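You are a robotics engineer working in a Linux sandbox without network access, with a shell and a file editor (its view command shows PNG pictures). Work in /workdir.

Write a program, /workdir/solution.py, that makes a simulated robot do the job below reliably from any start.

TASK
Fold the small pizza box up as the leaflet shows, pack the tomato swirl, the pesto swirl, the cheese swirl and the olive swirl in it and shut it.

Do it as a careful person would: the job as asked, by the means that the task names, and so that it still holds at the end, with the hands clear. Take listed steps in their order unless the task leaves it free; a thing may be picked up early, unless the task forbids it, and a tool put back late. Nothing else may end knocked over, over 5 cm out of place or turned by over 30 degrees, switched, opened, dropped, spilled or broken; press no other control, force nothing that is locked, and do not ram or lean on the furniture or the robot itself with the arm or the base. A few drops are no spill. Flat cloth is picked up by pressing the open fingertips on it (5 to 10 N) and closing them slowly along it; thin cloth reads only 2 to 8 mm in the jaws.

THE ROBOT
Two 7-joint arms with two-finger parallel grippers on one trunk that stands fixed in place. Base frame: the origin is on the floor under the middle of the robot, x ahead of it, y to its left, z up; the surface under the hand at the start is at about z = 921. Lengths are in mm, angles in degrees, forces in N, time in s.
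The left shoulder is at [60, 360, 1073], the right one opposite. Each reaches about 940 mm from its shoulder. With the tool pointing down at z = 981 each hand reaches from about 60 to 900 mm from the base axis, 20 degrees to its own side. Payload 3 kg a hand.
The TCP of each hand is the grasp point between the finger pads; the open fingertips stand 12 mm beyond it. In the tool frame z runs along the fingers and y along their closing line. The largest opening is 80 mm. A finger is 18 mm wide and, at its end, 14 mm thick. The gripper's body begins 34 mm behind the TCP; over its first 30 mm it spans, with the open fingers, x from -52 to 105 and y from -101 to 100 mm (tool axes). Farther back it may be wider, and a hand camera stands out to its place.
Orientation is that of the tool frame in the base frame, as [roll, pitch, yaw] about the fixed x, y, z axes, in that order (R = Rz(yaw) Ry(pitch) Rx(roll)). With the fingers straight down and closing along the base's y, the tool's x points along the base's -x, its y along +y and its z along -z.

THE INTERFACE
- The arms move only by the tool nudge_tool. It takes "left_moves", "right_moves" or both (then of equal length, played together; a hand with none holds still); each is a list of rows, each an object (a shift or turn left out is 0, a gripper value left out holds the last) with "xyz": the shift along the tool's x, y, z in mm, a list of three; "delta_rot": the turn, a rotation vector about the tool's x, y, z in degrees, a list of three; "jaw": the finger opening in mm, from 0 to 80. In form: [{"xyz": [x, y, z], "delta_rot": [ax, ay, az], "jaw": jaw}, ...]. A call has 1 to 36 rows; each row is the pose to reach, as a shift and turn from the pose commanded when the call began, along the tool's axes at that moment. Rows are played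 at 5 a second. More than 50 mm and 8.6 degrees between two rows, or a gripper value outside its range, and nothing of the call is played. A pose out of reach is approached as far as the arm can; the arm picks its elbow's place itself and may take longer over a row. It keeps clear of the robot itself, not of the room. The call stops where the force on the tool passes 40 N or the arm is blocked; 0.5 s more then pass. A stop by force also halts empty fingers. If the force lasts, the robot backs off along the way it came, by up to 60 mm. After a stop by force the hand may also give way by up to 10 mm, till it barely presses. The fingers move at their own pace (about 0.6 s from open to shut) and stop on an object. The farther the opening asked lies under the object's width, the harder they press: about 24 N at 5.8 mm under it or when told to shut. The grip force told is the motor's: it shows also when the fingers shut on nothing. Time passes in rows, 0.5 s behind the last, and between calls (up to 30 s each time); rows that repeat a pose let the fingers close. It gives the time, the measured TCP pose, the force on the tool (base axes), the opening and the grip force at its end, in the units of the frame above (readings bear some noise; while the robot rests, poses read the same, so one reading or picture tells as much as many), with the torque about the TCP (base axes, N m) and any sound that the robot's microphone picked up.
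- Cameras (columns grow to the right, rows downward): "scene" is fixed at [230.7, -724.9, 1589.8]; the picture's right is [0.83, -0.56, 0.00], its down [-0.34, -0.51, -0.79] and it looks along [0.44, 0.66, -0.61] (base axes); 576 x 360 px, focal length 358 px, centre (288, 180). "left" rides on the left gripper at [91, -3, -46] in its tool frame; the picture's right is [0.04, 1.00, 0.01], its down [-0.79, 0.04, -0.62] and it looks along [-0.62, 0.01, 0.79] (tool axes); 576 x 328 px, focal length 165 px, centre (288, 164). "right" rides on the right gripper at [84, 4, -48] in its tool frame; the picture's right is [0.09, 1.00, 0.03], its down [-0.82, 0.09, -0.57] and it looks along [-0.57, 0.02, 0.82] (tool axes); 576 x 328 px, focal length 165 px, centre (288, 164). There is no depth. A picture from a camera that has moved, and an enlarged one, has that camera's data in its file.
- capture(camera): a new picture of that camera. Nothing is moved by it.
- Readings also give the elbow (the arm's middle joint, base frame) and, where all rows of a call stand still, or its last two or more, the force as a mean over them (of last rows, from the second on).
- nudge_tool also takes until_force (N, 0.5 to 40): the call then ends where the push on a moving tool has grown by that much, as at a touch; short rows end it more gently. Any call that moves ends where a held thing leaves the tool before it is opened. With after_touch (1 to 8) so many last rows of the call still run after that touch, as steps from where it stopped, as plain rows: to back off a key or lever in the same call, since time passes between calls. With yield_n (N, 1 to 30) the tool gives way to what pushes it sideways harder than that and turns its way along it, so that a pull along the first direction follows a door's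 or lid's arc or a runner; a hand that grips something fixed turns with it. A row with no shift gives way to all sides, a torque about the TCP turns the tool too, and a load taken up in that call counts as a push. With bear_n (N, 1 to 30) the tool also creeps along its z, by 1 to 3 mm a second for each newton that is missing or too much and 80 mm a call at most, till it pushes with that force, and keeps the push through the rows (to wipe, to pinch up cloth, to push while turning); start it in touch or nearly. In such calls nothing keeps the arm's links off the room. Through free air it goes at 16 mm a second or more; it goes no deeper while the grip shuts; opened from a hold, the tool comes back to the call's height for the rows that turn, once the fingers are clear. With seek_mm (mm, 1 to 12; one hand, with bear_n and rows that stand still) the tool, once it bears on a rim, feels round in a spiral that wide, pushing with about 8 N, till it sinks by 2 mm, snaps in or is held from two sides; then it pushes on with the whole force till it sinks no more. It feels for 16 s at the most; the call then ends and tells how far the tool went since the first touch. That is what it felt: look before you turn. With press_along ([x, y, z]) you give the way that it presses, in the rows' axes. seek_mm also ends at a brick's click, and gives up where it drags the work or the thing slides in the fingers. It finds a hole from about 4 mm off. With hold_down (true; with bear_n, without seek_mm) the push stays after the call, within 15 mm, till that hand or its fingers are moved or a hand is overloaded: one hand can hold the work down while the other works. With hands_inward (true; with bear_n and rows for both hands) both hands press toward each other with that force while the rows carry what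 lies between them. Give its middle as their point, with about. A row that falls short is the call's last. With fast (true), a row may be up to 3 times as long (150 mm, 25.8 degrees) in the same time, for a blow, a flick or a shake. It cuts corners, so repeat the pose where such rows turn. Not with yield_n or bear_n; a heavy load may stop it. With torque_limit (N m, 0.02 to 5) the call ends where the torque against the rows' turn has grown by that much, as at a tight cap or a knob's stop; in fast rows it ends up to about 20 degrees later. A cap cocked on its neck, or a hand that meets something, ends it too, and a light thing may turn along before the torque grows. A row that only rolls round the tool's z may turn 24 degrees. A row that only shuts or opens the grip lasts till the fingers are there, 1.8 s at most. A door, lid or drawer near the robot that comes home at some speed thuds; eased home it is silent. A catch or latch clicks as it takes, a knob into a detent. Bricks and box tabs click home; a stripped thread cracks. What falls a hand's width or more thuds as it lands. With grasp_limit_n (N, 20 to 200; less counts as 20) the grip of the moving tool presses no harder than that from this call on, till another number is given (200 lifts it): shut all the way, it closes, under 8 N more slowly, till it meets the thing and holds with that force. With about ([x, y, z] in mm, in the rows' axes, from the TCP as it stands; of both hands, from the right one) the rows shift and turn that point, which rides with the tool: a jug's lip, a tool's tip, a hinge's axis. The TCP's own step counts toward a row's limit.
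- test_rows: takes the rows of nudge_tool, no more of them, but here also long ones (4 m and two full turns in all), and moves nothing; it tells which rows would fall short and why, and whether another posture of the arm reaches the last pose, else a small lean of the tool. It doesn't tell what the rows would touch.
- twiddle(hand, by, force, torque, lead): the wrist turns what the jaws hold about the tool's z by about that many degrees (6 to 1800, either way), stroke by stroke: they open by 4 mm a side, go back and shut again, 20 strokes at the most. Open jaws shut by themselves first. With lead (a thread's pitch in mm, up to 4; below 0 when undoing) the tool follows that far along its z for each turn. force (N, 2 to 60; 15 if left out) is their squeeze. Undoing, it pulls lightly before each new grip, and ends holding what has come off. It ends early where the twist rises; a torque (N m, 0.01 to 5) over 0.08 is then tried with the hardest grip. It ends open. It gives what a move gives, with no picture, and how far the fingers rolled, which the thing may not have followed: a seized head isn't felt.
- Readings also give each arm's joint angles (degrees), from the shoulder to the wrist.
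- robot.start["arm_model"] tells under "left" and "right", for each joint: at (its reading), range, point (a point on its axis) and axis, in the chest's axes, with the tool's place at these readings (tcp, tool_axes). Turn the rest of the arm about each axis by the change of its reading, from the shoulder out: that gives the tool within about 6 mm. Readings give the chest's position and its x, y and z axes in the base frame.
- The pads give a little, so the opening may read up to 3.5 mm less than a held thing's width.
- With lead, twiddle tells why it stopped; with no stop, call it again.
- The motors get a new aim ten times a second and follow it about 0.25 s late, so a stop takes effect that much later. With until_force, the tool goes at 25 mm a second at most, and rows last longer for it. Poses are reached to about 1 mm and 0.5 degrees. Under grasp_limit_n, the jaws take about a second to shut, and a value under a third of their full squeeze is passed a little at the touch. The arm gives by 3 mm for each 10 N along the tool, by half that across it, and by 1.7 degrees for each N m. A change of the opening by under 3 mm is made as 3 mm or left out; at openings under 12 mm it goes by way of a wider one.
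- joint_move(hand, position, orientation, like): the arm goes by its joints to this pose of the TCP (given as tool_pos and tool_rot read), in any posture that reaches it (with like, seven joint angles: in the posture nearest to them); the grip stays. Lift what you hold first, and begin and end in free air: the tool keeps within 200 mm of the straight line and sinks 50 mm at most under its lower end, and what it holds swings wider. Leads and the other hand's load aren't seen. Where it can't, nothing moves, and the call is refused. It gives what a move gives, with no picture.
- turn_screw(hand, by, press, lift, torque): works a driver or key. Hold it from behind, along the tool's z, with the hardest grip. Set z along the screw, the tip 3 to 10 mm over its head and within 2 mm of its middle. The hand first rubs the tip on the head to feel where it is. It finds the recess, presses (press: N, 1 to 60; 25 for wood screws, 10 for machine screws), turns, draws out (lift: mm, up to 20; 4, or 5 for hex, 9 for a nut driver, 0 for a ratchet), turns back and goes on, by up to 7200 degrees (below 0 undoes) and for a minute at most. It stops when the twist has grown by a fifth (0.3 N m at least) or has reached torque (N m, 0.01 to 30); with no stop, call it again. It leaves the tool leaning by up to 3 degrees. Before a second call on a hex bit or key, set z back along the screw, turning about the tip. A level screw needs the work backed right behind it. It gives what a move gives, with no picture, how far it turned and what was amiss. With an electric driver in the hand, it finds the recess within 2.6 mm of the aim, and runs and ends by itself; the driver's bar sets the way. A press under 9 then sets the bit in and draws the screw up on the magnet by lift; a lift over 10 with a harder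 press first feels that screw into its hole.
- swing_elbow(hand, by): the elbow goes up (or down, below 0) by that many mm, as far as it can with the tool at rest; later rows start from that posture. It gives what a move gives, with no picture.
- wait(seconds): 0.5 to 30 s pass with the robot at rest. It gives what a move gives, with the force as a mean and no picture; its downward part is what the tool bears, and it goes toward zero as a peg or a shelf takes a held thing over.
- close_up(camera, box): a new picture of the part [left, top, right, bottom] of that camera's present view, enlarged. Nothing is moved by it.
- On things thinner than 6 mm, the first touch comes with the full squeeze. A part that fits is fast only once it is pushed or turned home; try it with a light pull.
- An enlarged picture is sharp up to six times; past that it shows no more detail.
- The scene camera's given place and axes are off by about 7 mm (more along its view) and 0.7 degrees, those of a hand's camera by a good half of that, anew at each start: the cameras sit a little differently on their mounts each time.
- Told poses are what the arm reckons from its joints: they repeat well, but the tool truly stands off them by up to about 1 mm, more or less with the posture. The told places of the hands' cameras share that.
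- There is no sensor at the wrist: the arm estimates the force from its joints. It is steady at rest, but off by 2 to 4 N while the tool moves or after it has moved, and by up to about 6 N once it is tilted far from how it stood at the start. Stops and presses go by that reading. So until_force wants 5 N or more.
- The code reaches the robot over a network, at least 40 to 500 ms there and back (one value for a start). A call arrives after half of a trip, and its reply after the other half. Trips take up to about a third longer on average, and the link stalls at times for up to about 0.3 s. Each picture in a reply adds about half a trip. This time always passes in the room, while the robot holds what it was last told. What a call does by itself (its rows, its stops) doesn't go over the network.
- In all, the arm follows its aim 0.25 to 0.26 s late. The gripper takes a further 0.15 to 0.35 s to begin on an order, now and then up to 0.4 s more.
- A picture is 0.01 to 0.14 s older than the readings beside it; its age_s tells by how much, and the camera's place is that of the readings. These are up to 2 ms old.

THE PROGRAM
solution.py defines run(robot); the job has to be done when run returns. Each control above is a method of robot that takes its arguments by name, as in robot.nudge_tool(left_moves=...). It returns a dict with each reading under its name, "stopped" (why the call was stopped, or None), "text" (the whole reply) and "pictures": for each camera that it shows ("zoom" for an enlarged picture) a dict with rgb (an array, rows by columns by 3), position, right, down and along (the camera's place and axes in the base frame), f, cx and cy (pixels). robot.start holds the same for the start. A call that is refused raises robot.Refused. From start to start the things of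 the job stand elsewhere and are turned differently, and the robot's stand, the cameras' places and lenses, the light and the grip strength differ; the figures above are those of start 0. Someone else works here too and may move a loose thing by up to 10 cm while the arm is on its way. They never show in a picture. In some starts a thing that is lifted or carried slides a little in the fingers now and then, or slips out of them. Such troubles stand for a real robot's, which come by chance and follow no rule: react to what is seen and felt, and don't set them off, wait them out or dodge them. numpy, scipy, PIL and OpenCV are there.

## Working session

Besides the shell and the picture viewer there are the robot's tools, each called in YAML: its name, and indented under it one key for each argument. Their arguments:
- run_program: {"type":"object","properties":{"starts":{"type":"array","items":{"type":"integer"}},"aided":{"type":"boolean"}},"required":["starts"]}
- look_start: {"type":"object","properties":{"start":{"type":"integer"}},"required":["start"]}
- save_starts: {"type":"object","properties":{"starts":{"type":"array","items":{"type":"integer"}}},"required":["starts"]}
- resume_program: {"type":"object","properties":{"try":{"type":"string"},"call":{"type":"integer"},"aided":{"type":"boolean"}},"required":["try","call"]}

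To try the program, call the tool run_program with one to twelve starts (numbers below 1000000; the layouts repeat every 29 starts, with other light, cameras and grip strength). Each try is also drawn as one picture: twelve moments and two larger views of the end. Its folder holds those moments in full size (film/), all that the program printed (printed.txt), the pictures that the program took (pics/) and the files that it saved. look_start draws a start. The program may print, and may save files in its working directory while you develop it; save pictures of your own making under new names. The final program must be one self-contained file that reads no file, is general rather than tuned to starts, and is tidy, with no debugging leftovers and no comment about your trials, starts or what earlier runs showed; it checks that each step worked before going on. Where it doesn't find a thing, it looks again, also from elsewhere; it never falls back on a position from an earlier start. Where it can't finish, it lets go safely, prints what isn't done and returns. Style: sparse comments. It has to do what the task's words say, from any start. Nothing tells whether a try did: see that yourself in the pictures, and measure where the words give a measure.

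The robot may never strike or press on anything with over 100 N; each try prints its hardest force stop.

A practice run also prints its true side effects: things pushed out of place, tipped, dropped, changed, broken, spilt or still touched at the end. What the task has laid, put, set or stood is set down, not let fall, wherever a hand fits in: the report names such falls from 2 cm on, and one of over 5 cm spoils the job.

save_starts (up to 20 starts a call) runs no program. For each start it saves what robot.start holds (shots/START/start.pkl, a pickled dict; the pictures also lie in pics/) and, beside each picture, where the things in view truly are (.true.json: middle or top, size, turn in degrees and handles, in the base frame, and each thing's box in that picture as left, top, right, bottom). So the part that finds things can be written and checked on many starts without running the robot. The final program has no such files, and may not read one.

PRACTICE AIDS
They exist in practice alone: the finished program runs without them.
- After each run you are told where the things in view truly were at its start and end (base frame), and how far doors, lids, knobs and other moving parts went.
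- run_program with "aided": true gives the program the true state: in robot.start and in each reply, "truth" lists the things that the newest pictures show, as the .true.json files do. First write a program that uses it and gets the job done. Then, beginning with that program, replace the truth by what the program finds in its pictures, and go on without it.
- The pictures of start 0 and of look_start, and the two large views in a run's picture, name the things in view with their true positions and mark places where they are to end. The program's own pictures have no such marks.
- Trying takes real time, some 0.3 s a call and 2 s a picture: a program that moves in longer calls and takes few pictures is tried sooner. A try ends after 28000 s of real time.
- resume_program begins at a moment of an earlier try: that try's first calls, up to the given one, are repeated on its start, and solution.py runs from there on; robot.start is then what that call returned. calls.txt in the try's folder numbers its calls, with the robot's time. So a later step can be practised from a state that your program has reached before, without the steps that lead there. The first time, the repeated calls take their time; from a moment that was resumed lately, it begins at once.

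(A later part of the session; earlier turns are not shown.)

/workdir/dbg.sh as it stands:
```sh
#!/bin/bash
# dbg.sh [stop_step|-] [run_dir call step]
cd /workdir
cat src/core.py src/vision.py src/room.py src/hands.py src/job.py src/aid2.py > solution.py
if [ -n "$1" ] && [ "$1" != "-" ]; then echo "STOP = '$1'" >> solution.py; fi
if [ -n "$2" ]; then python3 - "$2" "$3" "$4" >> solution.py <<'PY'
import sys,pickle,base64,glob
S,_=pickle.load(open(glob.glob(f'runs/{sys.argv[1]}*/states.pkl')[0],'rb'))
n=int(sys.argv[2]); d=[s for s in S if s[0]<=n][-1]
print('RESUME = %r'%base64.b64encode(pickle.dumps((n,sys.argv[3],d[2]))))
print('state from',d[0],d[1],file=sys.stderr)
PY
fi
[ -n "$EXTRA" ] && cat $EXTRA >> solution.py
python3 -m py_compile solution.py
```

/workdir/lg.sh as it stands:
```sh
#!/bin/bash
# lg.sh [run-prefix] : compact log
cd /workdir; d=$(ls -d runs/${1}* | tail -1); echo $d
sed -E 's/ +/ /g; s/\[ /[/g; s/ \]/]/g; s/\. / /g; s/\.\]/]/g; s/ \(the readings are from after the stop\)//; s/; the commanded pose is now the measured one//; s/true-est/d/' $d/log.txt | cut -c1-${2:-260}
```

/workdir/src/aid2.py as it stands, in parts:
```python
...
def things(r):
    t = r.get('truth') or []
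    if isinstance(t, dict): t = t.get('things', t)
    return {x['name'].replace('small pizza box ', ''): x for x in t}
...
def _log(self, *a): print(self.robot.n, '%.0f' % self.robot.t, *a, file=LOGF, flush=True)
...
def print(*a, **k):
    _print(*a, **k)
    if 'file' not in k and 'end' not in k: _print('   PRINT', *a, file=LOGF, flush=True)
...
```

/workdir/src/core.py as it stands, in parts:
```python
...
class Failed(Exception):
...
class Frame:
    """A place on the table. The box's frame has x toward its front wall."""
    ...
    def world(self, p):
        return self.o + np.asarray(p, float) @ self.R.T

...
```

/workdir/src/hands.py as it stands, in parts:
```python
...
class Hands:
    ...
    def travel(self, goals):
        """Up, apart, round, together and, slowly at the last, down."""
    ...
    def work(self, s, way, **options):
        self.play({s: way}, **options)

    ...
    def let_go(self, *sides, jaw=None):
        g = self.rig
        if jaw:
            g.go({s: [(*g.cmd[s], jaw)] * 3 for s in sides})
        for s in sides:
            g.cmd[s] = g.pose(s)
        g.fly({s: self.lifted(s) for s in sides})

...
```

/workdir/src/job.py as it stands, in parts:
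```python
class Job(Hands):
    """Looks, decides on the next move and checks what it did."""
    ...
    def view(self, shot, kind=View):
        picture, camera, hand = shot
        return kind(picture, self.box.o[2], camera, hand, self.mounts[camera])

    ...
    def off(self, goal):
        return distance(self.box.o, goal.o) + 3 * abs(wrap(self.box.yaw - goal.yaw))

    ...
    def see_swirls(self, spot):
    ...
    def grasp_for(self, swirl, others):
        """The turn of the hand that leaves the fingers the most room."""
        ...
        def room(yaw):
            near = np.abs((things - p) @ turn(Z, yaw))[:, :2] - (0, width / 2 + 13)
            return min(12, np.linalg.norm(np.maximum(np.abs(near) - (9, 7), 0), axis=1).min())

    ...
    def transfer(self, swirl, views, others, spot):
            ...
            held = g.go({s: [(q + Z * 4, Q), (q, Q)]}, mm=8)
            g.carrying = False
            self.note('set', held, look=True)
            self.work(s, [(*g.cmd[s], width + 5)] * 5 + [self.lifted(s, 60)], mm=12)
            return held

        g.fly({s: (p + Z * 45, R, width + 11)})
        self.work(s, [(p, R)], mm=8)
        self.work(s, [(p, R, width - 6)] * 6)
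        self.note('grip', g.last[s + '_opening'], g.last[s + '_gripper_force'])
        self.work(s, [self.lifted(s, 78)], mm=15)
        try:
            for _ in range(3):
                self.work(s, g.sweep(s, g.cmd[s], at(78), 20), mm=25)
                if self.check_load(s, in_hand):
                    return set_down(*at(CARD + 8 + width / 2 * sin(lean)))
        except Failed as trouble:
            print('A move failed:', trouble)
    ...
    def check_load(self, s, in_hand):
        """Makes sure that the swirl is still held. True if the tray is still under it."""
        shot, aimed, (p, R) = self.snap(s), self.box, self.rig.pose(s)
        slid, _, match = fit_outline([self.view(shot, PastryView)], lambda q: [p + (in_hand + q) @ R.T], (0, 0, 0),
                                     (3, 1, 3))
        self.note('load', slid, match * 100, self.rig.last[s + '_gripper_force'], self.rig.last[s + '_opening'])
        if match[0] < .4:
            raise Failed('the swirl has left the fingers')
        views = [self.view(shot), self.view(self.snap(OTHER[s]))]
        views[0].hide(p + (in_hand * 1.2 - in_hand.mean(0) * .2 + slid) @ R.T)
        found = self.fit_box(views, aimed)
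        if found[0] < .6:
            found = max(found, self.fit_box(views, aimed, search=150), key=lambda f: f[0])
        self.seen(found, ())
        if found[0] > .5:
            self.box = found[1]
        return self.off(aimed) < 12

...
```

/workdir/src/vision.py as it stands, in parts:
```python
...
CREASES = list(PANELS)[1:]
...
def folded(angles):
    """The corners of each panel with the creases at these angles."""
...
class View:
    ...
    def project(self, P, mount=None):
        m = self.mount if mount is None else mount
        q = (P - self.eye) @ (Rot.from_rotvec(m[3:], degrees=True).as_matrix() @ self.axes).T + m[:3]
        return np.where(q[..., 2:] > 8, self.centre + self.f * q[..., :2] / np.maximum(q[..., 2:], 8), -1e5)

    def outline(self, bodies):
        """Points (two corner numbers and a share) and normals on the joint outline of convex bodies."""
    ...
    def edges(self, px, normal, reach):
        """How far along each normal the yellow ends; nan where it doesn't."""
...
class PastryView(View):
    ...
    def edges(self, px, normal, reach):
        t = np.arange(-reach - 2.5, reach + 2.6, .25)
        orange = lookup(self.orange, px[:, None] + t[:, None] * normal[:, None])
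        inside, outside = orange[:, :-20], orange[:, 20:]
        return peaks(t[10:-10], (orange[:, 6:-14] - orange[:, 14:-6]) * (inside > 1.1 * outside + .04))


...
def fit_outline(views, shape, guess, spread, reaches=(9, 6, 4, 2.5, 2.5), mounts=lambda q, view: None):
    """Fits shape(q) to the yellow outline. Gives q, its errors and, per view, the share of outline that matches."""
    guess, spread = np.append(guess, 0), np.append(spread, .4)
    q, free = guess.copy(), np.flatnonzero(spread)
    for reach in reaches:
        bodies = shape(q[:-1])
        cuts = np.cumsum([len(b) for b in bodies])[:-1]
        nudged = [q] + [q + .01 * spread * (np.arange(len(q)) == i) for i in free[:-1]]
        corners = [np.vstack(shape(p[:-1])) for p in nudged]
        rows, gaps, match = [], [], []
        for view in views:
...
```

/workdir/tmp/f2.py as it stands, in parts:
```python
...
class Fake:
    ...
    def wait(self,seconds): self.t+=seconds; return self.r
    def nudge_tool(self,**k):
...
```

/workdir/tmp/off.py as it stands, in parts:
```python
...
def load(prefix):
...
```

resume_program:
  try: "073_start1"
  call: 372
  aided: true

```text
start 1: the program crashed; ended at 873 s after 14 calls; force stops 0; side effects: swirl tomato is still touched; picture: runs/075_start1/film.png
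truly, at the start (base frame, mm): small pizza box middle [556.0, -290.0, 927.0], turned -44.0 degrees; tomato swirl middle [664.0, 213.0, 951.0], turned -161.0 degrees; small pizza box inside top [557.0, -289.0, 929.0], turned -44.0 degrees; pesto swirl middle [732.0, 266.0, 951.0], turned 15.0 degrees; cheese swirl middle [648.0, 313.0, 951.0], turned 91.0 degrees; olive swirl middle [705.0, 378.0, 951.0], turned 15.0 degrees; small serving board middle [693.0, 294.0, 932.0], turned -153.0 degrees; small pizza box back wall middle [638.0, -206.0, 927.0], turned to -0.0 degrees (shut 90.0, open 0.0); small pizza box right side middle [636.0, -369.0, 927.0], turned to 0.0 degrees (shut 90.0, open 0.0); small pizza box right back ear middle [717.0, -285.0, 927.0], turned to 0.0 degrees (shut 90.0, open 0.0); small pizza box left side middle [475.0, -212.0, 927.0], turned to 0.0 degrees (shut 90.0, open 0.0); small pizza box left back ear middle [557.0, -129.0, 927.0], turned to 0.0 degrees (shut 90.0, open 0.0); small pizza box front wall middle [474.0, -374.0, 927.0], turned to -0.0 degrees (shut 90.0, open 0.0); small pizza box right front ear middle [554.0, -453.0, 927.0], turned to -0.0 degrees (shut 90.0, open 0.0); small pizza box lid middle [716.0, -126.0, 927.0], turned to 0.0 degrees (shut 90.0, open 0.0); pop-up socket tower middle [637.0, -544.0, 990.0], slid to 160.0 (shut 0.0, open -6.0)
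truly, at the end (base frame, mm): small pizza box middle [568.0, -114.0, 927.0], turned 52.0 degrees; tomato swirl middle [574.0, -159.0, 1007.0], turned -140.0 degrees; small pizza box inside top [567.0, -113.0, 929.0], turned 52.0 degrees; pesto swirl middle [732.0, 266.0, 951.0], turned 15.0 degrees; cheese swirl middle [648.0, 313.0, 951.0], turned 91.0 degrees; olive swirl middle [705.0, 378.0, 951.0], turned 15.0 degrees; small pizza box wall top middle [639.0, -168.0, 978.0], turned to 91.1 degrees (shut 90.0, open 0.0); small pizza box left side middle [515.0, -183.0, 953.0], turned to 89.3 degrees (shut 90.0, open 0.0); small pizza box inner wall middle [636.0, -166.0, 953.0], turned to 88.1 degrees (shut 90.0, open 0.0); small pizza box front wall middle [641.0, -171.0, 953.0], turned to 89.4 degrees (shut 90.0, open 0.0); small pizza box left back ear middle [465.0, -108.0, 953.0], turned to 94.2 degrees (shut 90.0, open 0.0); small pizza box right side middle [621.0, -46.0, 953.0], turned to 90.4 degrees (shut 90.0, open 0.0); small pizza box right back ear middle [537.0, -17.0, 953.0], turned to 96.7 degrees (shut 90.0, open 0.0); small pizza box back wall middle [476.0, -43.0, 927.0], turned to -0.0 degrees (shut 90.0, open 0.0); small pizza box left lid wing middle [336.0, -35.0, 947.0], turned to 97.2 degrees (shut 90.0, open 0.0); small pizza box lid middle [387.0, 25.0, 927.0], turned to 0.0 degrees (shut 90.0, open 0.0)
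truly, parts that move: small pizza box back wall turns from 90 (shut) to 0 (open) degrees: -0 at the start, -0 to -0 on the way, -0 at the end; small pizza box right side turns from 90 (shut) to 0 (open) degrees: 0 at the start, 0 to 90.4 on the way, 90.4 at the end; small pizza box right back ear turns from 90 (shut) to 0 (open) degrees: 0 at the start, 0 to 96.7 on the way, 96.7 at the end; small pizza box left side turns from 90 (shut) to 0 (open) degrees: 0 at the start, 0 to 89.3 on the way, 89.3 at the end; small pizza box left back ear turns from 90 (shut) to 0 (open) degrees: 0 at the start, 0 to 94.2 on the way, 94.2 at the end; small pizza box front wall turns from 90 (shut) to 0 (open) degrees: -0 at the start, -0 to 89.4 on the way, 89.4 at the end; small pizza box right front ear turns from 90 (shut) to 0 (open) degrees: -0 at the start, -0 to -0 on the way, -0 at the end; small pizza box lid turns from 90 (shut) to 0 (open) degrees: 0 at the start, 0 to 0 on the way, 0 at the end
pack 372 850; Traceback (most recent call last):
  File "<frozen runpy>", line 203, in _run_module_as_main
  File "<frozen runpy>", line 88, in _run_code
  File "solution.py", line 1312, in run
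    step()
    ~~~~^^
  File "solution.py", line 1403, in step
    try: f(self)
         ~^^^^^^
  File "solution.py", line 1279, in pack
    if self.transfer(q, views, others, vec(*corner) * max(32, half + 3)):
       ~~~~~~~~~~~~~^^^^^^^^^^^^^^^^^^^^^^^^^^^^^^^^^^^^^^^^^^^^^^^^^^^^
  File "solution.py", line 1226, in transfer
    if self.check_load(s, in_hand):
       ~~~~~~~~~~~~~~~^^^^^^^^^^^^
  File "solution.py", line 1237, in check_load
    slid, _, match = fit_outline([self.view(shot, PastryView)], lambda q: [p + (in_hand + q) @ R.T], (0, 0, 0),
                     ~~~~~~~~~~~^^^^^^^^^^^^^^^^^^^^^^^^^^^^^^^^^^^^^^^^^^^^^^^^^^^^^^^^^^^^^^^^^^^^^^^^^^^^^^^
                                 (3, 1, 3))
                                 ^^^^^^^^^^
  File "solution.py", line 378, in fit_outline
    q[free] += step * spread[free]
numpy._core._exceptions._UFuncOutputCastingError: Cannot cast ufunc 'add' output from dtype('float64') to dtype('int64') with casting rule 'same_kind'
```

```bash
cd /workdir && ./lg.sh "" 300
```

```text
runs/075_start1
372 850 ==== pack
374 elbow right [24 -37 -29 136 -17 78 -42] [-4 -32 -7 137 -4 75 -54] [-35.9, -363.0, 1384.8]
374 ! None right hand out of reach, approached as far as the arm can: row 1
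377 859 swirls [648.4 313.6 941.6 50.4 25.9 100 100] [664.5 214.4 941.1 50.5 26 100 100] [732.5 266.3 941.4 50.3 26.1 100 100] [706 378 940.4 50.6 26.3 100 100]
379 861 hover [664.5 214.1 941.4 49.9 25.6] [100 100 100] | l [-126.7 319.5 92.3] F [0 1 1] j80.0
382 ! stopped in row 2 (left hand): the held thing left the tool
383 867 grip 43.2 2.3 | l [-125.2 318.5 22.2] F [-1 1 0] j43.2
386 873 Traceback (most recent call last):
 File "solution.py", line 1403, in step
 try: f(self)
 ~^^^^^^
 File "solution.py", line 1279, in pack
 if self.transfer(q, views, others, vec(*corner) * max(32, half + 3)):
 ~~~~~~~~~~~~~^^^^^^^^^^^^^^^^^^^^^^^^^^^^^^^^^^^^^^^^^^^^^^^^^^^^
 File "solution.py", line 1226, in transfer
 if self.check_load(s, in_hand):
 ~~~~~~~~~~~~~~~^^^^^^^^^^^^
 File "solution.py", line 1237, in check_load
 slid, _, match = fit_outline([self.view(shot, PastryView)], lambda q: [p + (in_hand + q) @ R.T], (0, 0, 0),
 ~~~~~~~~~~~^^^^^^^^^^^^^^^^^^^^^^^^^^^^^^^^^^^^^^^^^^^^^^^^^^^^^^^^^^^^^^^^^^^^^^^^^^^^^^^
 (3, 1, 3))
 ^^^^^^^^^^
 File "solution.py", line 378, in fit_outline
 q[free] += step * spread[free]
numpy._core._exceptions._UFuncOutputCastingError: Cannot cast ufunc 'add' output from dtype('float64') to dtype('int64') with casting rule 'same_kind'
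```

```bash
cd /workdir && sed -i 's/guess, spread = np.append(guess, 0), np.append(spread, .4)/guess, spread = vec(*guess, 0), vec(*spread, .4)/' src/vision.py; ./dbg.sh - 073_start1 372 pack
```

```text
state from 372 end fold_lid
```

resume_program:
  try: "073_start1"
  call: 372
  aided: true

```text
start 1: the program ran to its end; ended at 1110 s after 145 calls; force stops 0; side effects: swirl pesto broken; picture: runs/076_start1/film.png
truly, at the start (base frame, mm): small pizza box middle [556.0, -290.0, 927.0], turned -44.0 degrees; tomato swirl middle [664.0, 213.0, 951.0], turned -161.0 degrees; small pizza box inside top [557.0, -289.0, 929.0], turned -44.0 degrees; pesto swirl middle [732.0, 266.0, 951.0], turned 15.0 degrees; cheese swirl middle [648.0, 313.0, 951.0], turned 91.0 degrees; olive swirl middle [705.0, 378.0, 951.0], turned 15.0 degrees; small serving board middle [693.0, 294.0, 932.0], turned -153.0 degrees; small pizza box back wall middle [638.0, -206.0, 927.0], turned to -0.0 degrees (shut 90.0, open 0.0); small pizza box right side middle [636.0, -369.0, 927.0], turned to 0.0 degrees (shut 90.0, open 0.0); small pizza box right back ear middle [717.0, -285.0, 927.0], turned to 0.0 degrees (shut 90.0, open 0.0); small pizza box left side middle [475.0, -212.0, 927.0], turned to 0.0 degrees (shut 90.0, open 0.0); small pizza box left back ear middle [557.0, -129.0, 927.0], turned to 0.0 degrees (shut 90.0, open 0.0); small pizza box front wall middle [474.0, -374.0, 927.0], turned to -0.0 degrees (shut 90.0, open 0.0); small pizza box right front ear middle [554.0, -453.0, 927.0], turned to -0.0 degrees (shut 90.0, open 0.0); small pizza box lid middle [716.0, -126.0, 927.0], turned to 0.0 degrees (shut 90.0, open 0.0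); pop-up socket tower middle [637.0, -544.0, 990.0], slid to 160.0 (shut 0.0, open -6.0)
truly, at the end (base frame, mm): small pizza box right lid wing middle [645.0, -65.0, 959.0], turned to 95.2 degrees (shut 90.0, open 0.0); small pizza box left lid wing middle [516.0, -158.0, 959.0], turned to 97.1 degrees (shut 90.0, open 0.0); small pizza box lid middle [578.0, -109.0, 979.0], turned to 91.6 degrees (shut 90.0, open 0.0); small pizza box left side middle [512.0, -165.0, 953.0], turned to 89.3 degrees (shut 90.0, open 0.0); small pizza box right side middle [653.0, -64.0, 953.0], turned to 89.3 degrees (shut 90.0, open 0.0); small pizza box wall top middle [634.0, -186.0, 978.0], turned to 91.1 degrees (shut 90.0, open 0.0); small pizza box lid flap middle [629.0, -180.0, 959.0], turned to 88.0 degrees (shut 90.0, open 0.0); small pizza box back wall middle [528.0, -39.0, 953.0], turned to 87.7 degrees (shut 90.0, open 0.0); small pizza box inner wall middle [632.0, -183.0, 953.0], turned to 88.1 degrees (shut 90.0, open 0.0); small pizza box front wall middle [636.0, -189.0, 953.0], turned to 89.4 degrees (shut 90.0, open 0.0); small serving board middle [693.0, 294.0, 932.0], turned -153.0 degrees; box leaflet middle [960.0, 184.0, 1058.0], turned -101.0 degrees; pop-up socket tower middle [637.0, -544.0, 990.0], slid to 160.0 (shut 0.0, open -6.0)
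truly, parts that move: small pizza box back wall turns from 90 (shut) to 0 (open) degrees: -0 at the start, -0 to 90.6 on the way, 87.7 at the end; small pizza box right side turns from 90 (shut) to 0 (open) degrees: 0 at the start, 0 to 90.4 on the way, 89.3 at the end; small pizza box right back ear turns from 90 (shut) to 0 (open) degrees: 0 at the start, 0 to 96.7 on the way, 91.2 at the end; small pizza box left side turns from 90 (shut) to 0 (open) degrees: 0 at the start, 0 to 89.3 on the way, 89.3 at the end; small pizza box left back ear turns from 90 (shut) to 0 (open) degrees: 0 at the start, 0 to 94.3 on the way, 91.2 at the end; small pizza box front wall turns from 90 (shut) to 0 (open) degrees: -0 at the start, -0 to 89.4 on the way, 89.4 at the end; small pizza box right front ear turns from 90 (shut) to 0 (open) degrees: -0 at the start, -0 to -0 on the way, -0 at the end; small pizza box lid turns from 90 (shut) to 0 (open) degrees: 0 at the start, -0.6 to 91.7 on the way, 91.6 at the end
pack 372 850; A move failed: the swirl has left the fingers
shut 477 1012; The box is folded, packed and shut.
```

```bash
cd /workdir && sed -i 's/ \$d\/log.txt | cut/ $d\/log.txt | grep -v "as far as the arm can: row 1$" | cut/' lg.sh; ./lg.sh "" 230
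```

```text
runs/076_start1
372 850 ==== pack
374 elbow right [24 -37 -29 136 -17 78 -42] [-4 -32 -7 137 -4 75 -54] [-35.9, -363.0, 1384.8]
377 859 swirls [648.4 313.6 941.6 50.4 25.9 100 100] [664.5 214.4 941.1 50.5 26 100 100] [732.5 266.3 941.4 50.3 26.1 100 100] [706 378 940.4 50.6 26.3 100 100]
379 861 hover [664.5 214.1 941.4 49.9 25.6] [100 100 100] | l [-126.7 319.5 92.3] F [0 1 1] j80.0
382 ! stopped in row 2 (left hand): the held thing left the tool
383 867 grip 43.2 2.3 | l [-125.2 318.5 22.2] F [-1 1 0] j43.2
386 873 load [-2.9 0.6 2.9] [87.2] 1.7 43.2 | l [32 -31.5 77.9] F [1 0 0] j43.2
387 873 SEEN 0.88 [569.2 -114.5 926.2] -37.8 d [-0.7 -0.4 -0.2] 0.4 top 79/91 inner 96/88
389 876 set 1.0 | l [32.5 -32.4 12.4] F [0 0 1] j43.2 | d [-0.7 -0.4 -0.2] 0.4 front 89 top 91 inner 88 ls 90 lbe 97 rs 89 rbe 94 rw 97
394 885 swirls [576.3 -159.5 929.4 50.5 26.1 95 78.9]
398 890 swirls [648.2 313.6 941 50.2 26.6 100 100] [732.4 266 940.8 50.2 26.6 100 100] [705.9 377.9 940.5 50.5 26.5 100 100]
400 892 hover [732.4 266.3 941.9 49.9 26.1] [100 100 100] | l [-104.1 400.4 91.8] F [-2 1 1] j80.0
403 ! stopped in row 2 (left hand): the held thing left the tool
404 899 grip 43.8 0.0 | l [-104.2 400.6 21.8] F [-1 -0 -1] j43.8
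407 905 load [-1.3 -1.7 -1.6] [28.2] 0.0 43.8 | l [-31.5 -32.3 78.3] F [0 1 -1] j43.8
 PRINT A move failed: the swirl has left the fingers
410 912 set 1.0 | l [-103.7 400.9 22.7] F [-0 0 1] j43.6 | d [-0.8 -0.4 -0.2] 0.3 front 89 top 91 ls 90 lbe 97 lw 95 rs 89 rbe 94
415 920 swirls [575.8 -159.2 929.4 50.5 26.1 95 78.9]
419 926 swirls [648.3 313.9 941.1 50.4 26.4 100 100] [733.4 266.4 940 48 27.4 100 100] [706 378.2 940.3 50.5 26.6 100 100]
421 928 hover [733.2 266.3 939.8 46.9 28.3] [100 100 100] | l [-103.9 402 90.7] F [-1 -0 2] j79.8
424 934 grip 41.2 0.9 | l [-103.5 401 20.6] F [-1 0 2] j41.2
427 940 load [2.4 -0.2 -2] [48.7] 1.6 41.2 | l [-31.7 -32.2 78.3] F [0 0 1] j41.2
428 940 SEEN 0.84 [568.8 -114.6 926.2] -38.0 d [-0.4 -0.1 -0.2] 0.5 top 79/91 inner 96/88
430 942 set 1.0 | l [-31.6 -31.9 11.2] F [0 0 0] j41.2 | d [-0.4 -0.1 -0.2] 0.5 front 89 top 91 inner 88 ls 90 lbe 97 rs 89 rbe 94 rw 97
435 951 swirls [575.9 -159.3 929.4 50.5 26.1 77.5 84.2] [526.4 -119.7 929.4 50.5 26.1 68.3 95.8]
439 956 swirls [648.4 313.6 940.9 50.3 26.5 100 100] [706.1 378.1 940 50.3 26.8 100 100]
441 958 hover [648.4 313.7 940.8 50.5 26.2] [100 100 100] | l [-200.9 386.4 91.3] F [-2 1 2] j80.0
444 ! stopped in row 4 (left hand): the held thing left the tool
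445 964 grip 44.4 1.9 | l [-200.4 386.6 21.6] F [-0 0 -1] j44.4
448 970 load [-2.7 0.1 3.8] [97.5] 1.7 44.4 | l [31.5 32.2 77.8] F [-0 -0 1] j44.4
449 970 SEEN 0.94 [569.8 -114.8 926.2] -37.8 d [-1.4 -0.5 -0.2] 0.3 top 79/91 inner 96/88
451 973 set 1.0 | l [31.9 31.9 11.8] F [-1 1 1] j44.4 | d [-1.4 -0.5 -0.2] 0.3 front 89 top 91 inner 88 ls 90 lbe 97 rs 89 rfe 90 rbe 94
456 981 swirls [614.4 -109.1 929.4 50.5 26.1 92.1 90] [575.8 -161.3 929.4 50.5 26.1 70 44.7] [526.3 -119.8 929.4 50.5 26.1 73.2 97.9]
460 987 swirls [706 377.8 940.9 50.3 26.6 100 100]
462 989 hover [706 377.9 940.7 50.4 26.3] [100 100 100] | l [-194.7 472.8 92] F [0 0 1] j80.0
465 ! stopped in row 4 (left hand): the held thing left the tool
466 995 grip 44.4 1.1 | l [-194.2 473 21.4] F [-1 1 3] j44.4
469 1001 load [-3.3 -0.4 3.4] [92.7] 1.7 44.4 | l [-32.2 32.1 77.6] F [1 1 0] j44.4
470 1001 SEEN 0.90 [569.8 -115 926.2] -37.8 d [-1.5 -0.4 -0.2] 0.3 top 79/91 inner 96/88
472 1004 set 1.0 | l [-31.5 31.6 11.7] F [-1 1 2] j44.4 | d [-1.5 -0.4 -0.2] 0.3 front 89 top 91 inner 88 ls 90 lbe 97 rs 89 rfe 90 rbe 94
477 1012 swirls [614.2 -109.2 929.4 50.5 26.1 84.2 92.5] [575.6 -160.3 929.4 50.5 26.1 67.5 55.3] [564.3 -71.1 929.4 50.5 26.1 75 95.8] [526.3 -119.7 929.4 50.5 26.1 73.2 100]
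477 1012 ==== shut
480 1018 SEEN 0.98 [567.9 -114.7 926.2] -37.8 d [0.2 0.6 -0.2] 0.3 top 79/91
480 1018 >> carry left
489 1037 SEEN 0.99 [579.5 -110.3 926.2] -54.1 d [0.1 0.6 -0.2] 0.2
489 1037 >> swing_lid back
495 1058 lifted | r [-114.3 -86.5 34.5] F [4 1 7] j2.8 | d [-140.6 0.3 -0.2] -0.3 tilt 1 front 89 top 91 inner 88 back 91 lid 11 flap 30 lw 95 rs 89 rbe 94 rw 97
502 1079 over | l [-76.4 11.4 87.4] F [0 2 1] j80.0 | r [62.4 -87.4 32.8] F [4 1 4] j2.8 | d [1.7 -0.6 -0.2] 0.2 front 89 top 91 inner 88 back 91 lid 46 lbe 97 lw 95 rs 89 rbe 94 rw 97
505 1083 down | l [-58.3 11.6 60.9] F [-0 -1 2] j80.0 | r [186.5 -88.2 91] F [3 -0 4] j27.8 | d [3.7 -0.6 -0.2] -0.2 top 91 back 91 lid 68 flap 58 ls 89 lbe 97 lw 95 rs 89 rbe 94 rw 97
508 1089 tucked | l [-58.7 11.5 61.2] F [-1 -1 3] j80.0 | r [78.3 0.3 84.7] F [4 0 2] j39.8 | d [2 -0.5 -0.2] -0.1 front 89 top 91 inner 88 back 86 lid 74 flap 111 ls 89 lbe 92 lw 95 rbe 92
512 1097 press | l [-54.8 11.9 46.9] F [-1 1 1] j80.0 | r [69.2 0.2 57.1] F [4 3 4] j39.8 | d [4.2 -0.5 -0.2] -0.0 front 89 top 91 inner 88 back 88 lid 92 flap 88 ls 89 lbe 91 lw 95 rbe 91
517 1110 SEEN 0.81 [582.4 -114.9 926.2] -54.6 d [-0.3 0 -0.2] 0.3 top 78/91 inner 96/88 *back 87/88 *lid 87/92 *flap 92/88 lbe 100/91 rbe 98/91
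 PRINT The box is folded, packed and shut.
```

```bash
cd /workdir && cat > tmp/mont.py <<'E'
exec(open('/workdir/tmp/off.py').read())
job,shot,T,shots=load(sys.argv[1])
fs=[shots[int(n)][0] for n in sys.argv[2:]]
c=2 if len(fs) in (2,4) else min(3,len(fs))
im=Image.new('RGB',(576*c,330*((len(fs)+c-1)//c)))
for i,f in enumerate(fs): im.paste(Image.open(f),(576*(i%c),330*(i//c)))
im.save('/workdir/tmp/v.png')
E
python3 tmp/mont.py 076 407 421 427 516; sed -n '440,448p;456,464p' runs/076_start1/calls.txt | tr '\n' ';';  sed -n '398,408p' runs/076_start1/calls.txt | tr '\n' ';'; python3 -c "
import json
for t in json.load(open('shots/1/pics/000_scene.true.json')) if True else []:
    print(t) if 'swirl' in str(t) else 0" | cut -c1-400 | head -3
```

```text
440 958.3 s nudge_tool;441 958.4 s capture;442 959.7 s nudge_tool;443 961.5 s nudge_tool;444 962.9 s nudge_tool;445 964.1 s nudge_tool;446 965.5 s nudge_tool;447 970.1 s nudge_tool;448 970.2 s capture;456 981.4 s capture;457 985.0 s nudge_tool;458 985.1 s capture;459 987.0 s nudge_tool;460 987.1 s capture;461 989.0 s nudge_tool;462 989.0 s capture;463 990.4 s nudge_tool;464 992.2 s nudge_tool;398 890.3 s capture;399 892.2 s nudge_tool;400 892.3 s capture;401 893.7 s nudge_tool;402 895.5 s nudge_tool;403 896.6 s nudge_tool;404 898.7 s nudge_tool;405 900.1 s nudge_tool;406 904.7 s nudge_tool;407 904.8 s capture;408 909.5 s nudge_tool;
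```

View /workdir/tmp/v.png

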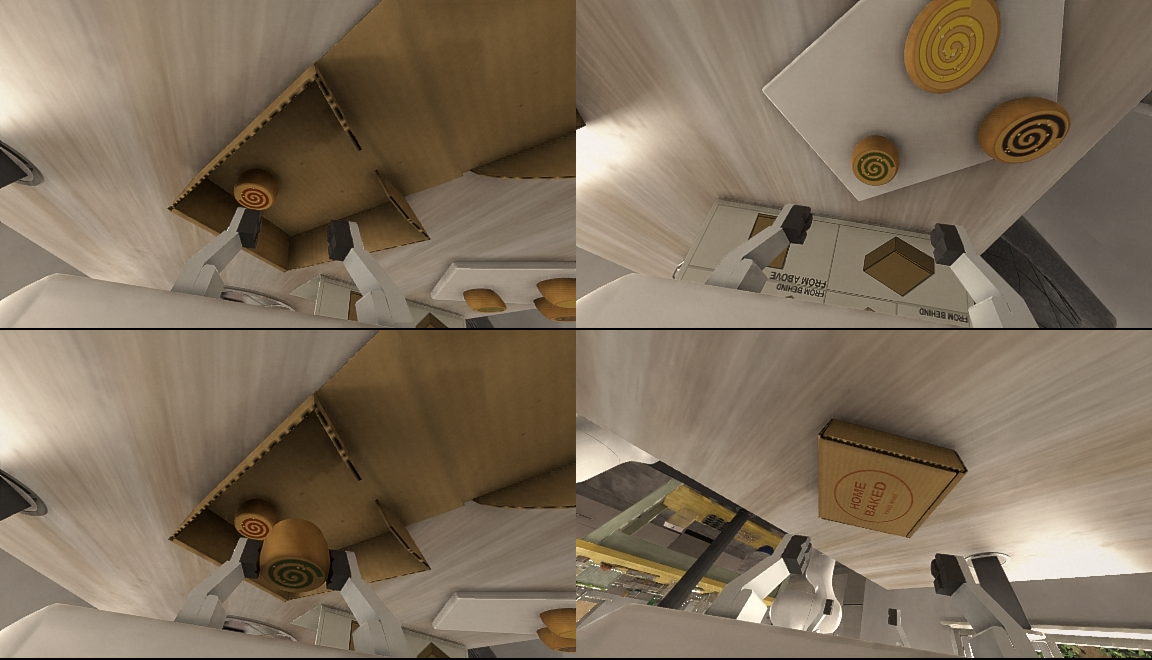

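```bash
cd /workdir && cat > tmp/x6.py <<'E'

def run(robot):
    self = Job(robot); g = self.rig; s = 'left'
    sw = self.see_swirls(self.room.board)
    profs = [(4.3, 1.1, -2.1, -5.3), (3.4, .2, -3), (5.4, 2.2, -1, -4.2), (-4,)]
    for (q, views), prof in zip(sw, profs):
        p, R, _ = self.grasp_for(q, [o for o, _ in sw if o is not q]); w = q[3]
        self.travel({s: (p + Z * 45, R, w + 11)}); self.work(s, [(p, R)], mm=8)
        for rep in range(6):
            out = []
            for d in prof:
                r = robot.nudge_tool(left_moves=[dict(jaw=float(w + d))] * 2)
                out.append('%.1f/%.1f%s' % (r['left_opening'] - w, r['left_gripper_force'], '!' * bool(r['stopped'])))
            r = robot.wait(seconds=1); out.append('| %.1f/%.1f' % (r['left_opening'] - w, r['left_gripper_force']))
            if rep == 0:
                self.work(s, [(p + Z * 20, R)], mm=10); robot.wait(seconds=3); T = things(robot.capture(camera=s))
                out.append(str([t['centre'][2] for k, t in T.items() if 'swirl' in k]) + str(g.last['left_gripper_force']))
                self.work(s, [(p, R)], mm=10)
            _log(self, prof, *out)
            self.work(s, [(p, R, w + 11)] * 4)
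        self.let_go(s)
    self.see_swirls(self.room.board)
    _log(self, [t for k, t in self.robot.fresh.items() if 'swirl' in k][0])
E
EXTRA=tmp/x6.py ./dbg.sh - 073_start1 372 pack
```

```text
state from 372 end fold_lid
```

resume_program:
  try: "073_start1"
  call: 372
  aided: true

```text
start 1: the program ran to its end; ended at 1077 s after 161 calls; force stops 0; side effects: none; picture: runs/077_start1/film.png
truly, at the start (base frame, mm): small pizza box middle [556.0, -290.0, 927.0], turned -44.0 degrees; tomato swirl middle [664.0, 213.0, 951.0], turned -161.0 degrees; small pizza box inside top [557.0, -289.0, 929.0], turned -44.0 degrees; pesto swirl middle [732.0, 266.0, 951.0], turned 15.0 degrees; cheese swirl middle [648.0, 313.0, 951.0], turned 91.0 degrees; olive swirl middle [705.0, 378.0, 951.0], turned 15.0 degrees; small serving board middle [693.0, 294.0, 932.0], turned -153.0 degrees; small pizza box back wall middle [638.0, -206.0, 927.0], turned to -0.0 degrees (shut 90.0, open 0.0); small pizza box right side middle [636.0, -369.0, 927.0], turned to 0.0 degrees (shut 90.0, open 0.0); small pizza box right back ear middle [717.0, -285.0, 927.0], turned to 0.0 degrees (shut 90.0, open 0.0); small pizza box left side middle [475.0, -212.0, 927.0], turned to 0.0 degrees (shut 90.0, open 0.0); small pizza box left back ear middle [557.0, -129.0, 927.0], turned to 0.0 degrees (shut 90.0, open 0.0); small pizza box front wall middle [474.0, -374.0, 927.0], turned to -0.0 degrees (shut 90.0, open 0.0); small pizza box right front ear middle [554.0, -453.0, 927.0], turned to -0.0 degrees (shut 90.0, open 0.0); small pizza box lid middle [716.0, -126.0, 927.0], turned to 0.0 degrees (shut 90.0, open 0.0); pop-up socket tower middle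 [637.0, -544.0, 990.0], slid to 160.0 (shut 0.0, open -6.0)
truly, at the end (base frame, mm): small pizza box middle [568.0, -114.0, 927.0], turned 52.0 degrees; tomato swirl middle [664.0, 214.0, 951.0], turned -161.0 degrees; small pizza box inside top [567.0, -113.0, 929.0], turned 52.0 degrees; pesto swirl middle [730.0, 266.0, 951.0], turned 20.0 degrees; cheese swirl middle [648.0, 312.0, 951.0], turned 95.0 degrees; olive swirl middle [705.0, 377.0, 951.0], turned 15.0 degrees; small serving board middle [693.0, 294.0, 932.0], turned -153.0 degrees; box leaflet middle [960.0, 184.0, 1058.0], turned -101.0 degrees; pop-up socket tower middle [637.0, -544.0, 990.0], slid to 160.0 (shut 0.0, open -6.0); small pizza box left side middle [515.0, -183.0, 953.0], turned to 89.3 degrees (shut 90.0, open 0.0); small pizza box right side middle [621.0, -46.0, 953.0], turned to 90.4 degrees (shut 90.0, open 0.0); small pizza box right lid wing middle [433.0, 91.0, 947.0], turned to 95.3 degrees (shut 90.0, open 0.0); small pizza box wall top middle [639.0, -168.0, 978.0], turned to 91.1 degrees (shut 90.0, open 0.0); small pizza box left back ear middle [465.0, -108.0, 953.0], turned to 94.2 degrees (shut 90.0, open 0.0); small pizza box front wall middle [641.0, -171.0, 953.0], turned to 89.4 degrees (shut 90.0, open 0.0); small pizza box inner wall middle [636.0, -166.0, 953.0], turned to 88.1 degrees (shut 90.0, open 0.0)
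truly, parts that move: small pizza box back wall turns from 90 (shut) to 0 (open) degrees: -0 at the start, -0 to -0 on the way, -0 at the end; small pizza box right side turns from 90 (shut) to 0 (open) degrees: 0 at the start, 0 to 90.4 on the way, 90.4 at the end; small pizza box right back ear turns from 90 (shut) to 0 (open) degrees: 0 at the start, 0 to 96.7 on the way, 96.7 at the end; small pizza box left side turns from 90 (shut) to 0 (open) degrees: 0 at the start, 0 to 89.3 on the way, 89.3 at the end; small pizza box left back ear turns from 90 (shut) to 0 (open) degrees: 0 at the start, 0 to 94.2 on the way, 94.2 at the end; small pizza box front wall turns from 90 (shut) to 0 (open) degrees: -0 at the start, -0 to 89.4 on the way, 89.4 at the end; small pizza box right front ear turns from 90 (shut) to 0 (open) degrees: -0 at the start, -0 to -0 on the way, -0 at the end; small pizza box lid turns from 90 (shut) to 0 (open) degrees: 0 at the start, 0 to 0 on the way, 0 at the end
```

```bash
cd /workdir && ./lg.sh "" 330
```

```text
runs/077_start1
374 elbow right [24 -37 -29 136 -17 77 -42] [-3 -32 -8 137 -4 75 -54] [-36.9, -366.0, 1384.8]
377 859 swirls [648.3 313.4 941.4 50.3 26.1 100 100] [664.4 214.2 940.9 50.4 26.2 100 100] [732.4 266.2 941.3 50.2 26.2 100 100] [706 377.8 940.7 50.6 26.1 100 100]
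382 875 (4.3, 1.1, -2.1, -5.3) 4.7/0.0 0.7/0.1 -2.1/0.8 -6.7/1.9! | -6.7/1.7 [951.0, 951.0, 971.0, 951.0]2.8
383 877 (4.3, 1.1, -2.1, -5.3) 4.3/0.1 1.3/0.0 -3.9/1.0 -6.5/2.1 | -6.5/2.0
384 885 (4.3, 1.1, -2.1, -5.3) 4.5/0.1 1.7/0.1 -2.3/0.6 -6.7/2.5! | -6.7/1.9
385 892 (4.3, 1.1, -2.1, -5.3) 4.3/0.1 1.3/0.0 -3.7/1.6 -4.3/1.2 | -4.9/1.3
386 902 (4.3, 1.1, -2.1, -5.3) 3.9/0.0 0.9/0.0 -3.9/1.1! -5.1/1.2 | -5.1/0.5
387 911 (4.3, 1.1, -2.1, -5.3) 3.9/0.1 0.9/0.1 -2.1/0.0 -6.5/0.7! | -6.7/1.3
394 936 (3.4, 0.2, -3) 3.2/0.0 0.4/0.1 -4.0/1.6! | -4.0/0.6 [971.0, 951.0, 951.0, 951.0]1.1
395 938 (3.4, 0.2, -3) 3.0/0.2 0.0/0.0 -4.0/1.0! | -4.2/0.9
396 944 (3.4, 0.2, -3) 2.8/0.1 -0.2/0.1 -2.8/0.7 | -2.8/0.5
397 952 (3.4, 0.2, -3) 3.2/0.2 0.0/0.2 -4.0/1.1! | -4.2/1.1
398 959 (3.4, 0.2, -3) 2.8/0.0 -0.2/0.0 -3.0/0.5! | -3.0/0.3
399 967 (3.4, 0.2, -3) 3.0/0.2 0.0/0.1 -4.4/1.7! | -4.6/1.2
406 992 (5.4, 2.2, -1, -4.2) 5.8/0.1 1.8/0.0 -1.0/0.6 -11.8/7.4! | -3.8/0.7 [951.0, 970.0, 951.0, 951.0]0.7
407 993 (5.4, 2.2, -1, -4.2) 5.0/0.0 2.0/0.0 -1.0/0.1 -5.8/1.8 | -3.0/0.1
408 1001 (5.4, 2.2, -1, -4.2) 5.0/0.0 2.0/0.1 -1.0/0.0 -5.8/2.0 | -3.0/0.0
409 1009 (5.4, 2.2, -1, -4.2) 5.0/0.0 2.0/0.1 -1.0/0.0 -5.8/1.6 | -3.0/0.1
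410 1018 (5.4, 2.2, -1, -4.2) 5.0/0.1 2.0/0.0 -1.0/0.1 -6.0/2.1 | -3.0/0.0
411 1026 (5.4, 2.2, -1, -4.2) 5.0/0.1 2.0/0.0 -1.0/0.2 -5.8/2.0 | -3.0/0.6
418 1047 (-4,) -4.2/1.1! | -4.2/1.0 [951.0, 951.0, 951.0, 970.0]0.5
419 1049 (-4,) -3.8/1.3! | -3.8/0.8
420 1054 (-4,) -4.8/1.5! | -4.8/0.7
421 1058 (-4,) -4.8/0.9! | -4.8/1.7
422 1063 (-4,) -4.6/1.0! | -4.6/1.4
423 1067 (-4,) -4.6/1.0! | -4.6/0.7
429 1077 swirls [648.3 312.8 941.9 50 25.1 100 100] [664.6 215 940.4 50.7 25.9 100 100] [730.8 266.4 940.8 49.5 26.4 100 100] [706.1 377.6 940.4 50.6 26.1 100 100]
429 1077 {'name': 'tomato swirl', 'centre': [664.0, 214.0, 951.0], 'size': [50.0, 50.0, 25.0], 'yaw': -161.0, 'tilt': 0, 'foot_top_z': [938.0, 963.0]}
```

```bash
cd /workdir && cat > tmp/x6.py <<'E'

def run(robot):
    self = Job(robot); g = self.rig; s = 'left'; rng = np.random.default_rng(0)
    sw = self.see_swirls(self.room.board)
    for (q, views), d in zip(sw, (-2.5, -3.3, -4.1, -5)):
        p, R, _ = self.grasp_for(q, [o for o, _ in sw if o is not q]); w = q[3]
        self.travel({s: (p + Z * 45, R, w + 11)}); self.work(s, [(p, R)], mm=8); out = []
        for rep in range(25):
            r = robot.nudge_tool(left_moves=[dict(jaw=float(w + d))] * 2); a = r['left_opening'] - w; st = r['stopped']
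            r = robot.wait(seconds=1); b = r['left_opening'] - w
            out.append('%.1f%s%s' % (-a, '>%.1f' % -b if abs(a - b) > .5 else '', '!' * bool(st)))
            self.work(s, [(p, R, w + 11)] * 2 + [(p + R[:, 1] * rng.uniform(-1, 1), R, w + 11)] * 2)
        _log(self, d, *out, r['left_gripper_force'])
        self.let_go(s)
    self.see_swirls(self.room.board)
E
EXTRA=tmp/x6.py ./dbg.sh - 073_start1 372 pack
```

```text
state from 372 end fold_lid
```

resume_program:
  try: "073_start1"
  call: 372

```text
start 1: the program ran to its end; ended at 1369 s after 325 calls; force stops 0; side effects: none; picture: runs/078_start1/film.png
truly, at the start (base frame, mm): small pizza box middle [556.0, -290.0, 927.0], turned -44.0 degrees; tomato swirl middle [664.0, 213.0, 951.0], turned -161.0 degrees; small pizza box inside top [557.0, -289.0, 929.0], turned -44.0 degrees; pesto swirl middle [732.0, 266.0, 951.0], turned 15.0 degrees; cheese swirl middle [648.0, 313.0, 951.0], turned 91.0 degrees; olive swirl middle [705.0, 378.0, 951.0], turned 15.0 degrees; small serving board middle [693.0, 294.0, 932.0], turned -153.0 degrees; small pizza box back wall middle [638.0, -206.0, 927.0], turned to -0.0 degrees (shut 90.0, open 0.0); small pizza box right side middle [636.0, -369.0, 927.0], turned to 0.0 degrees (shut 90.0, open 0.0); small pizza box right back ear middle [717.0, -285.0, 927.0], turned to 0.0 degrees (shut 90.0, open 0.0); small pizza box left side middle [475.0, -212.0, 927.0], turned to 0.0 degrees (shut 90.0, open 0.0); small pizza box left back ear middle [557.0, -129.0, 927.0], turned to 0.0 degrees (shut 90.0, open 0.0); small pizza box front wall middle [474.0, -374.0, 927.0], turned to -0.0 degrees (shut 90.0, open 0.0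); small pizza box right front ear middle [554.0, -453.0, 927.0], turned to -0.0 degrees (shut 90.0, open 0.0); small pizza box lid middle [716.0, -126.0, 927.0], turned to 0.0 degrees (shut 90.0, open 0.0); pop-up socket tower middle [637.0, -544.0, 990.0], slid to 160.0 (shut 0.0, open -6.0)
truly, at the end (base frame, mm): small pizza box middle [568.0, -114.0, 927.0], turned 52.0 degrees; tomato swirl middle [664.0, 213.0, 951.0], turned -162.0 degrees; small pizza box inside top [567.0, -113.0, 929.0], turned 52.0 degrees; pesto swirl middle [733.0, 267.0, 951.0], turned 19.0 degrees; cheese swirl middle [647.0, 313.0, 951.0], turned 94.0 degrees; olive swirl middle [707.0, 378.0, 951.0], turned 11.0 degrees; small serving board middle [693.0, 294.0, 932.0], turned -153.0 degrees; box leaflet middle [960.0, 184.0, 1058.0], turned -101.0 degrees; pop-up socket tower middle [637.0, -544.0, 990.0], slid to 160.0 (shut 0.0, open -6.0); small pizza box left side middle [515.0, -183.0, 953.0], turned to 89.3 degrees (shut 90.0, open 0.0); small pizza box right side middle [621.0, -46.0, 953.0], turned to 90.4 degrees (shut 90.0, open 0.0); small pizza box right lid wing middle [433.0, 91.0, 947.0], turned to 95.3 degrees (shut 90.0, open 0.0); small pizza box wall top middle [639.0, -168.0, 978.0], turned to 91.1 degrees (shut 90.0, open 0.0); small pizza box left back ear middle [465.0, -108.0, 953.0], turned to 94.2 degrees (shut 90.0, open 0.0); small pizza box front wall middle [641.0, -171.0, 953.0], turned to 89.4 degrees (shut 90.0, open 0.0); small pizza box inner wall middle [636.0, -166.0, 953.0], turned to 88.1 degrees (shut 90.0, open 0.0)
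truly, parts that move: small pizza box back wall turns from 90 (shut) to 0 (open) degrees: -0 at the start, -0 to -0 on the way, -0 at the end; small pizza box right side turns from 90 (shut) to 0 (open) degrees: 0 at the start, 0 to 90.4 on the way, 90.4 at the end; small pizza box right back ear turns from 90 (shut) to 0 (open) degrees: 0 at the start, 0 to 96.7 on the way, 96.7 at the end; small pizza box left side turns from 90 (shut) to 0 (open) degrees: 0 at the start, 0 to 89.3 on the way, 89.3 at the end; small pizza box left back ear turns from 90 (shut) to 0 (open) degrees: 0 at the start, 0 to 94.2 on the way, 94.2 at the end; small pizza box front wall turns from 90 (shut) to 0 (open) degrees: -0 at the start, -0 to 89.4 on the way, 89.4 at the end; small pizza box right front ear turns from 90 (shut) to 0 (open) degrees: -0 at the start, -0 to -0 on the way, -0 at the end; small pizza box lid turns from 90 (shut) to 0 (open) degrees: 0 at the start, 0 to 0 on the way, 0 at the end
```

```bash
cd /workdir && ./lg.sh "" 330
```

```text
runs/078_start1
374 elbow right [24 -37 -29 136 -17 77 -42] [-3 -32 -8 137 -4 75 -54] [-36.9, -366.0, 1384.8]
377 859 swirls [648.3 313.4 941.4 50.3 26.1 100 100] [664.4 214.2 940.9 50.4 26.2 100 100] [732.4 266.2 941.3 50.2 26.2 100 100] [706 377.8 940.7 50.6 26.1 100 100]
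405 987 -2.5 4.1! 4.1 4.1 4.1 4.1 4.3 1.3>3.1 1.3>9.3 2.3 1.3>2.1 4.3>1.3 1.3>3.1 1.3>3.1 1.5>2.1 1.5>3.1 1.5>3.3 1.5>2.5 2.7 2.7 2.5 2.1>3.7 2.7! 2.7 2.5 1.5>3.1 0.8
434 1109 -3.3 3.2 4.2! 3.2 4.4! 3.2 11.0>3.2! 4.4! 3.2! 3.2 4.6! 3.6! 3.4! 3.2! 4.6! 3.6! 3.4! 3.2! 4.4! 3.2! 4.4! 3.4! 3.2! 4.4! 3.2! 4.4! 1.1
463 1236 -4.1 4.2 5.2! 4.2 4.6! 4.4! 4.2! 5.0! 11.2>4.4! 4.2 4.2 4.0 6.2>3.4 4.0 3.0>4.8 6.0>3.0 6.2>3.0 3.0 3.0 3.0 6.0>3.0 3.0>4.8 6.0>3.0 3.0>10.6 4.4! 4.2! 0.4
492 1364 -5 12.6>5.0! 6.8 6.8 6.8 6.8 6.8 6.8 6.8>5.4 5.4! 5.2! 5.0! 5.0 5.0 3.8>5.6 3.8>5.6 6.8>5.4 3.8>5.6 3.8>11.8 7.0>4.8 3.8>5.8 4.0>5.8 5.0 5.0 4.0>12.4 5.0 0.6
497 1369 swirls [664.5 213.3 938.9 50.7 26.1 100 100] [647.7 313.8 940.1 50.8 25.9 100 100] [733.6 266.6 939.3 49.5 26.6 100 100] [708.1 378.8 939.6 49.7 25.9 100 100]
```

```bash
cd /workdir && python3 - <<'E'
p='src/job.py'; s=open(p).read()
s=s.replace("""        self.work(s, [(p, R, width - 6)] * 6)
""","""        self.work(s, [(p, R, width - 3.4)] * 2)
        self.robot.wait(seconds=1.5)
""")
s=s.replace("if match[0] < .4:\n            raise Failed('the swirl","if match[0] < .55 and self.rig.last[s + '_gripper_force'] < .35:\n            raise Failed('the swirl")
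open(p,'w').write(s)
E
cat >> tmp/off.py <<'E'
def overlay(views,bodies,k=3,pad=12):
    out=[]
    for v in views:
        im=cv2.resize(np.clip(v.rgb*1.4,0,255).astype(np.uint8),None,fx=k,fy=k,interpolation=cv2.INTER_CUBIC)
        px=[v.project(b) for b in bodies]; i,j,t,n=v.outline(px); A=np.vstack(px); P=A[i]+t*(A[j]-A[i]); gap=v.edges(P,n,3)
        for p,g in zip(P,gap): cv2.circle(im,tuple((p*k).astype(int).tolist()),1,(0,255,0) if abs(g)<1.5 else (255,0,255),-1)
        lo=np.maximum(P.min(0)-pad,0).astype(int)*k; hi=(P.max(0)+pad).astype(int)*k; out.append(im[lo[1]:hi[1],lo[0]:hi[0]])
    H=max(o.shape[0] for o in out); Image.fromarray(np.hstack([np.pad(o,((0,H-o.shape[0]),(0,4),(0,0))) for o in out])).save('/workdir/tmp/v.png')
E
cat > tmp/c5.py <<'E'
exec(open('/workdir/tmp/off.py').read())
job,shot,T,shots=load('076')
j=job(517); views=[j.view(shot(n)) for n in (516,517)]
print({k:round(v) for k,v in j.angles.items()})
for lid in (92,90,88,85):
  for flap in (90,):
    j.angles=dict.fromkeys(CREASES,90.); j.angles.update(back=88,lid=lid)
    def bodies(q): return [Frame((*q[:2],j.box.o[2]),q[2]).world(b) for b in folded({**j.angles,'lid':q[3]}.values())]
    q,e,m=fit_outline(views,bodies,(*j.box.o[:2],j.box.yaw,lid),(10,10,4,5)); print(q,e,m*100)
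overlay(views,bodies(q))
E
python3 tmp/c5.py
```

```text
{'front': 90, 'top': 78, 'inner': 96, 'back': 87, 'lid': 87, 'flap': 92, 'left side': 89, 'left front ear': 88, 'left back ear': 100, 'left wing': 94, 'right side': 89, 'right front ear': 88, 'right back ear': 98, 'right wing': 97}
[ 582.2 -114.6  -54.6   90.9] [0.1 0.1 0.1 0.1] [ 99.5 100. ]
[ 582.2 -114.6  -54.6   90.9] [0.1 0.1 0.1 0.1] [ 99.5 100. ]
[ 582.2 -114.6  -54.6   90.9] [0.1 0.1 0.1 0.1] [99.5 99.6]
[ 582.2 -114.6  -54.6   90.9] [0.1 0.1 0.1 0.1] [ 99.5 100. ]
```

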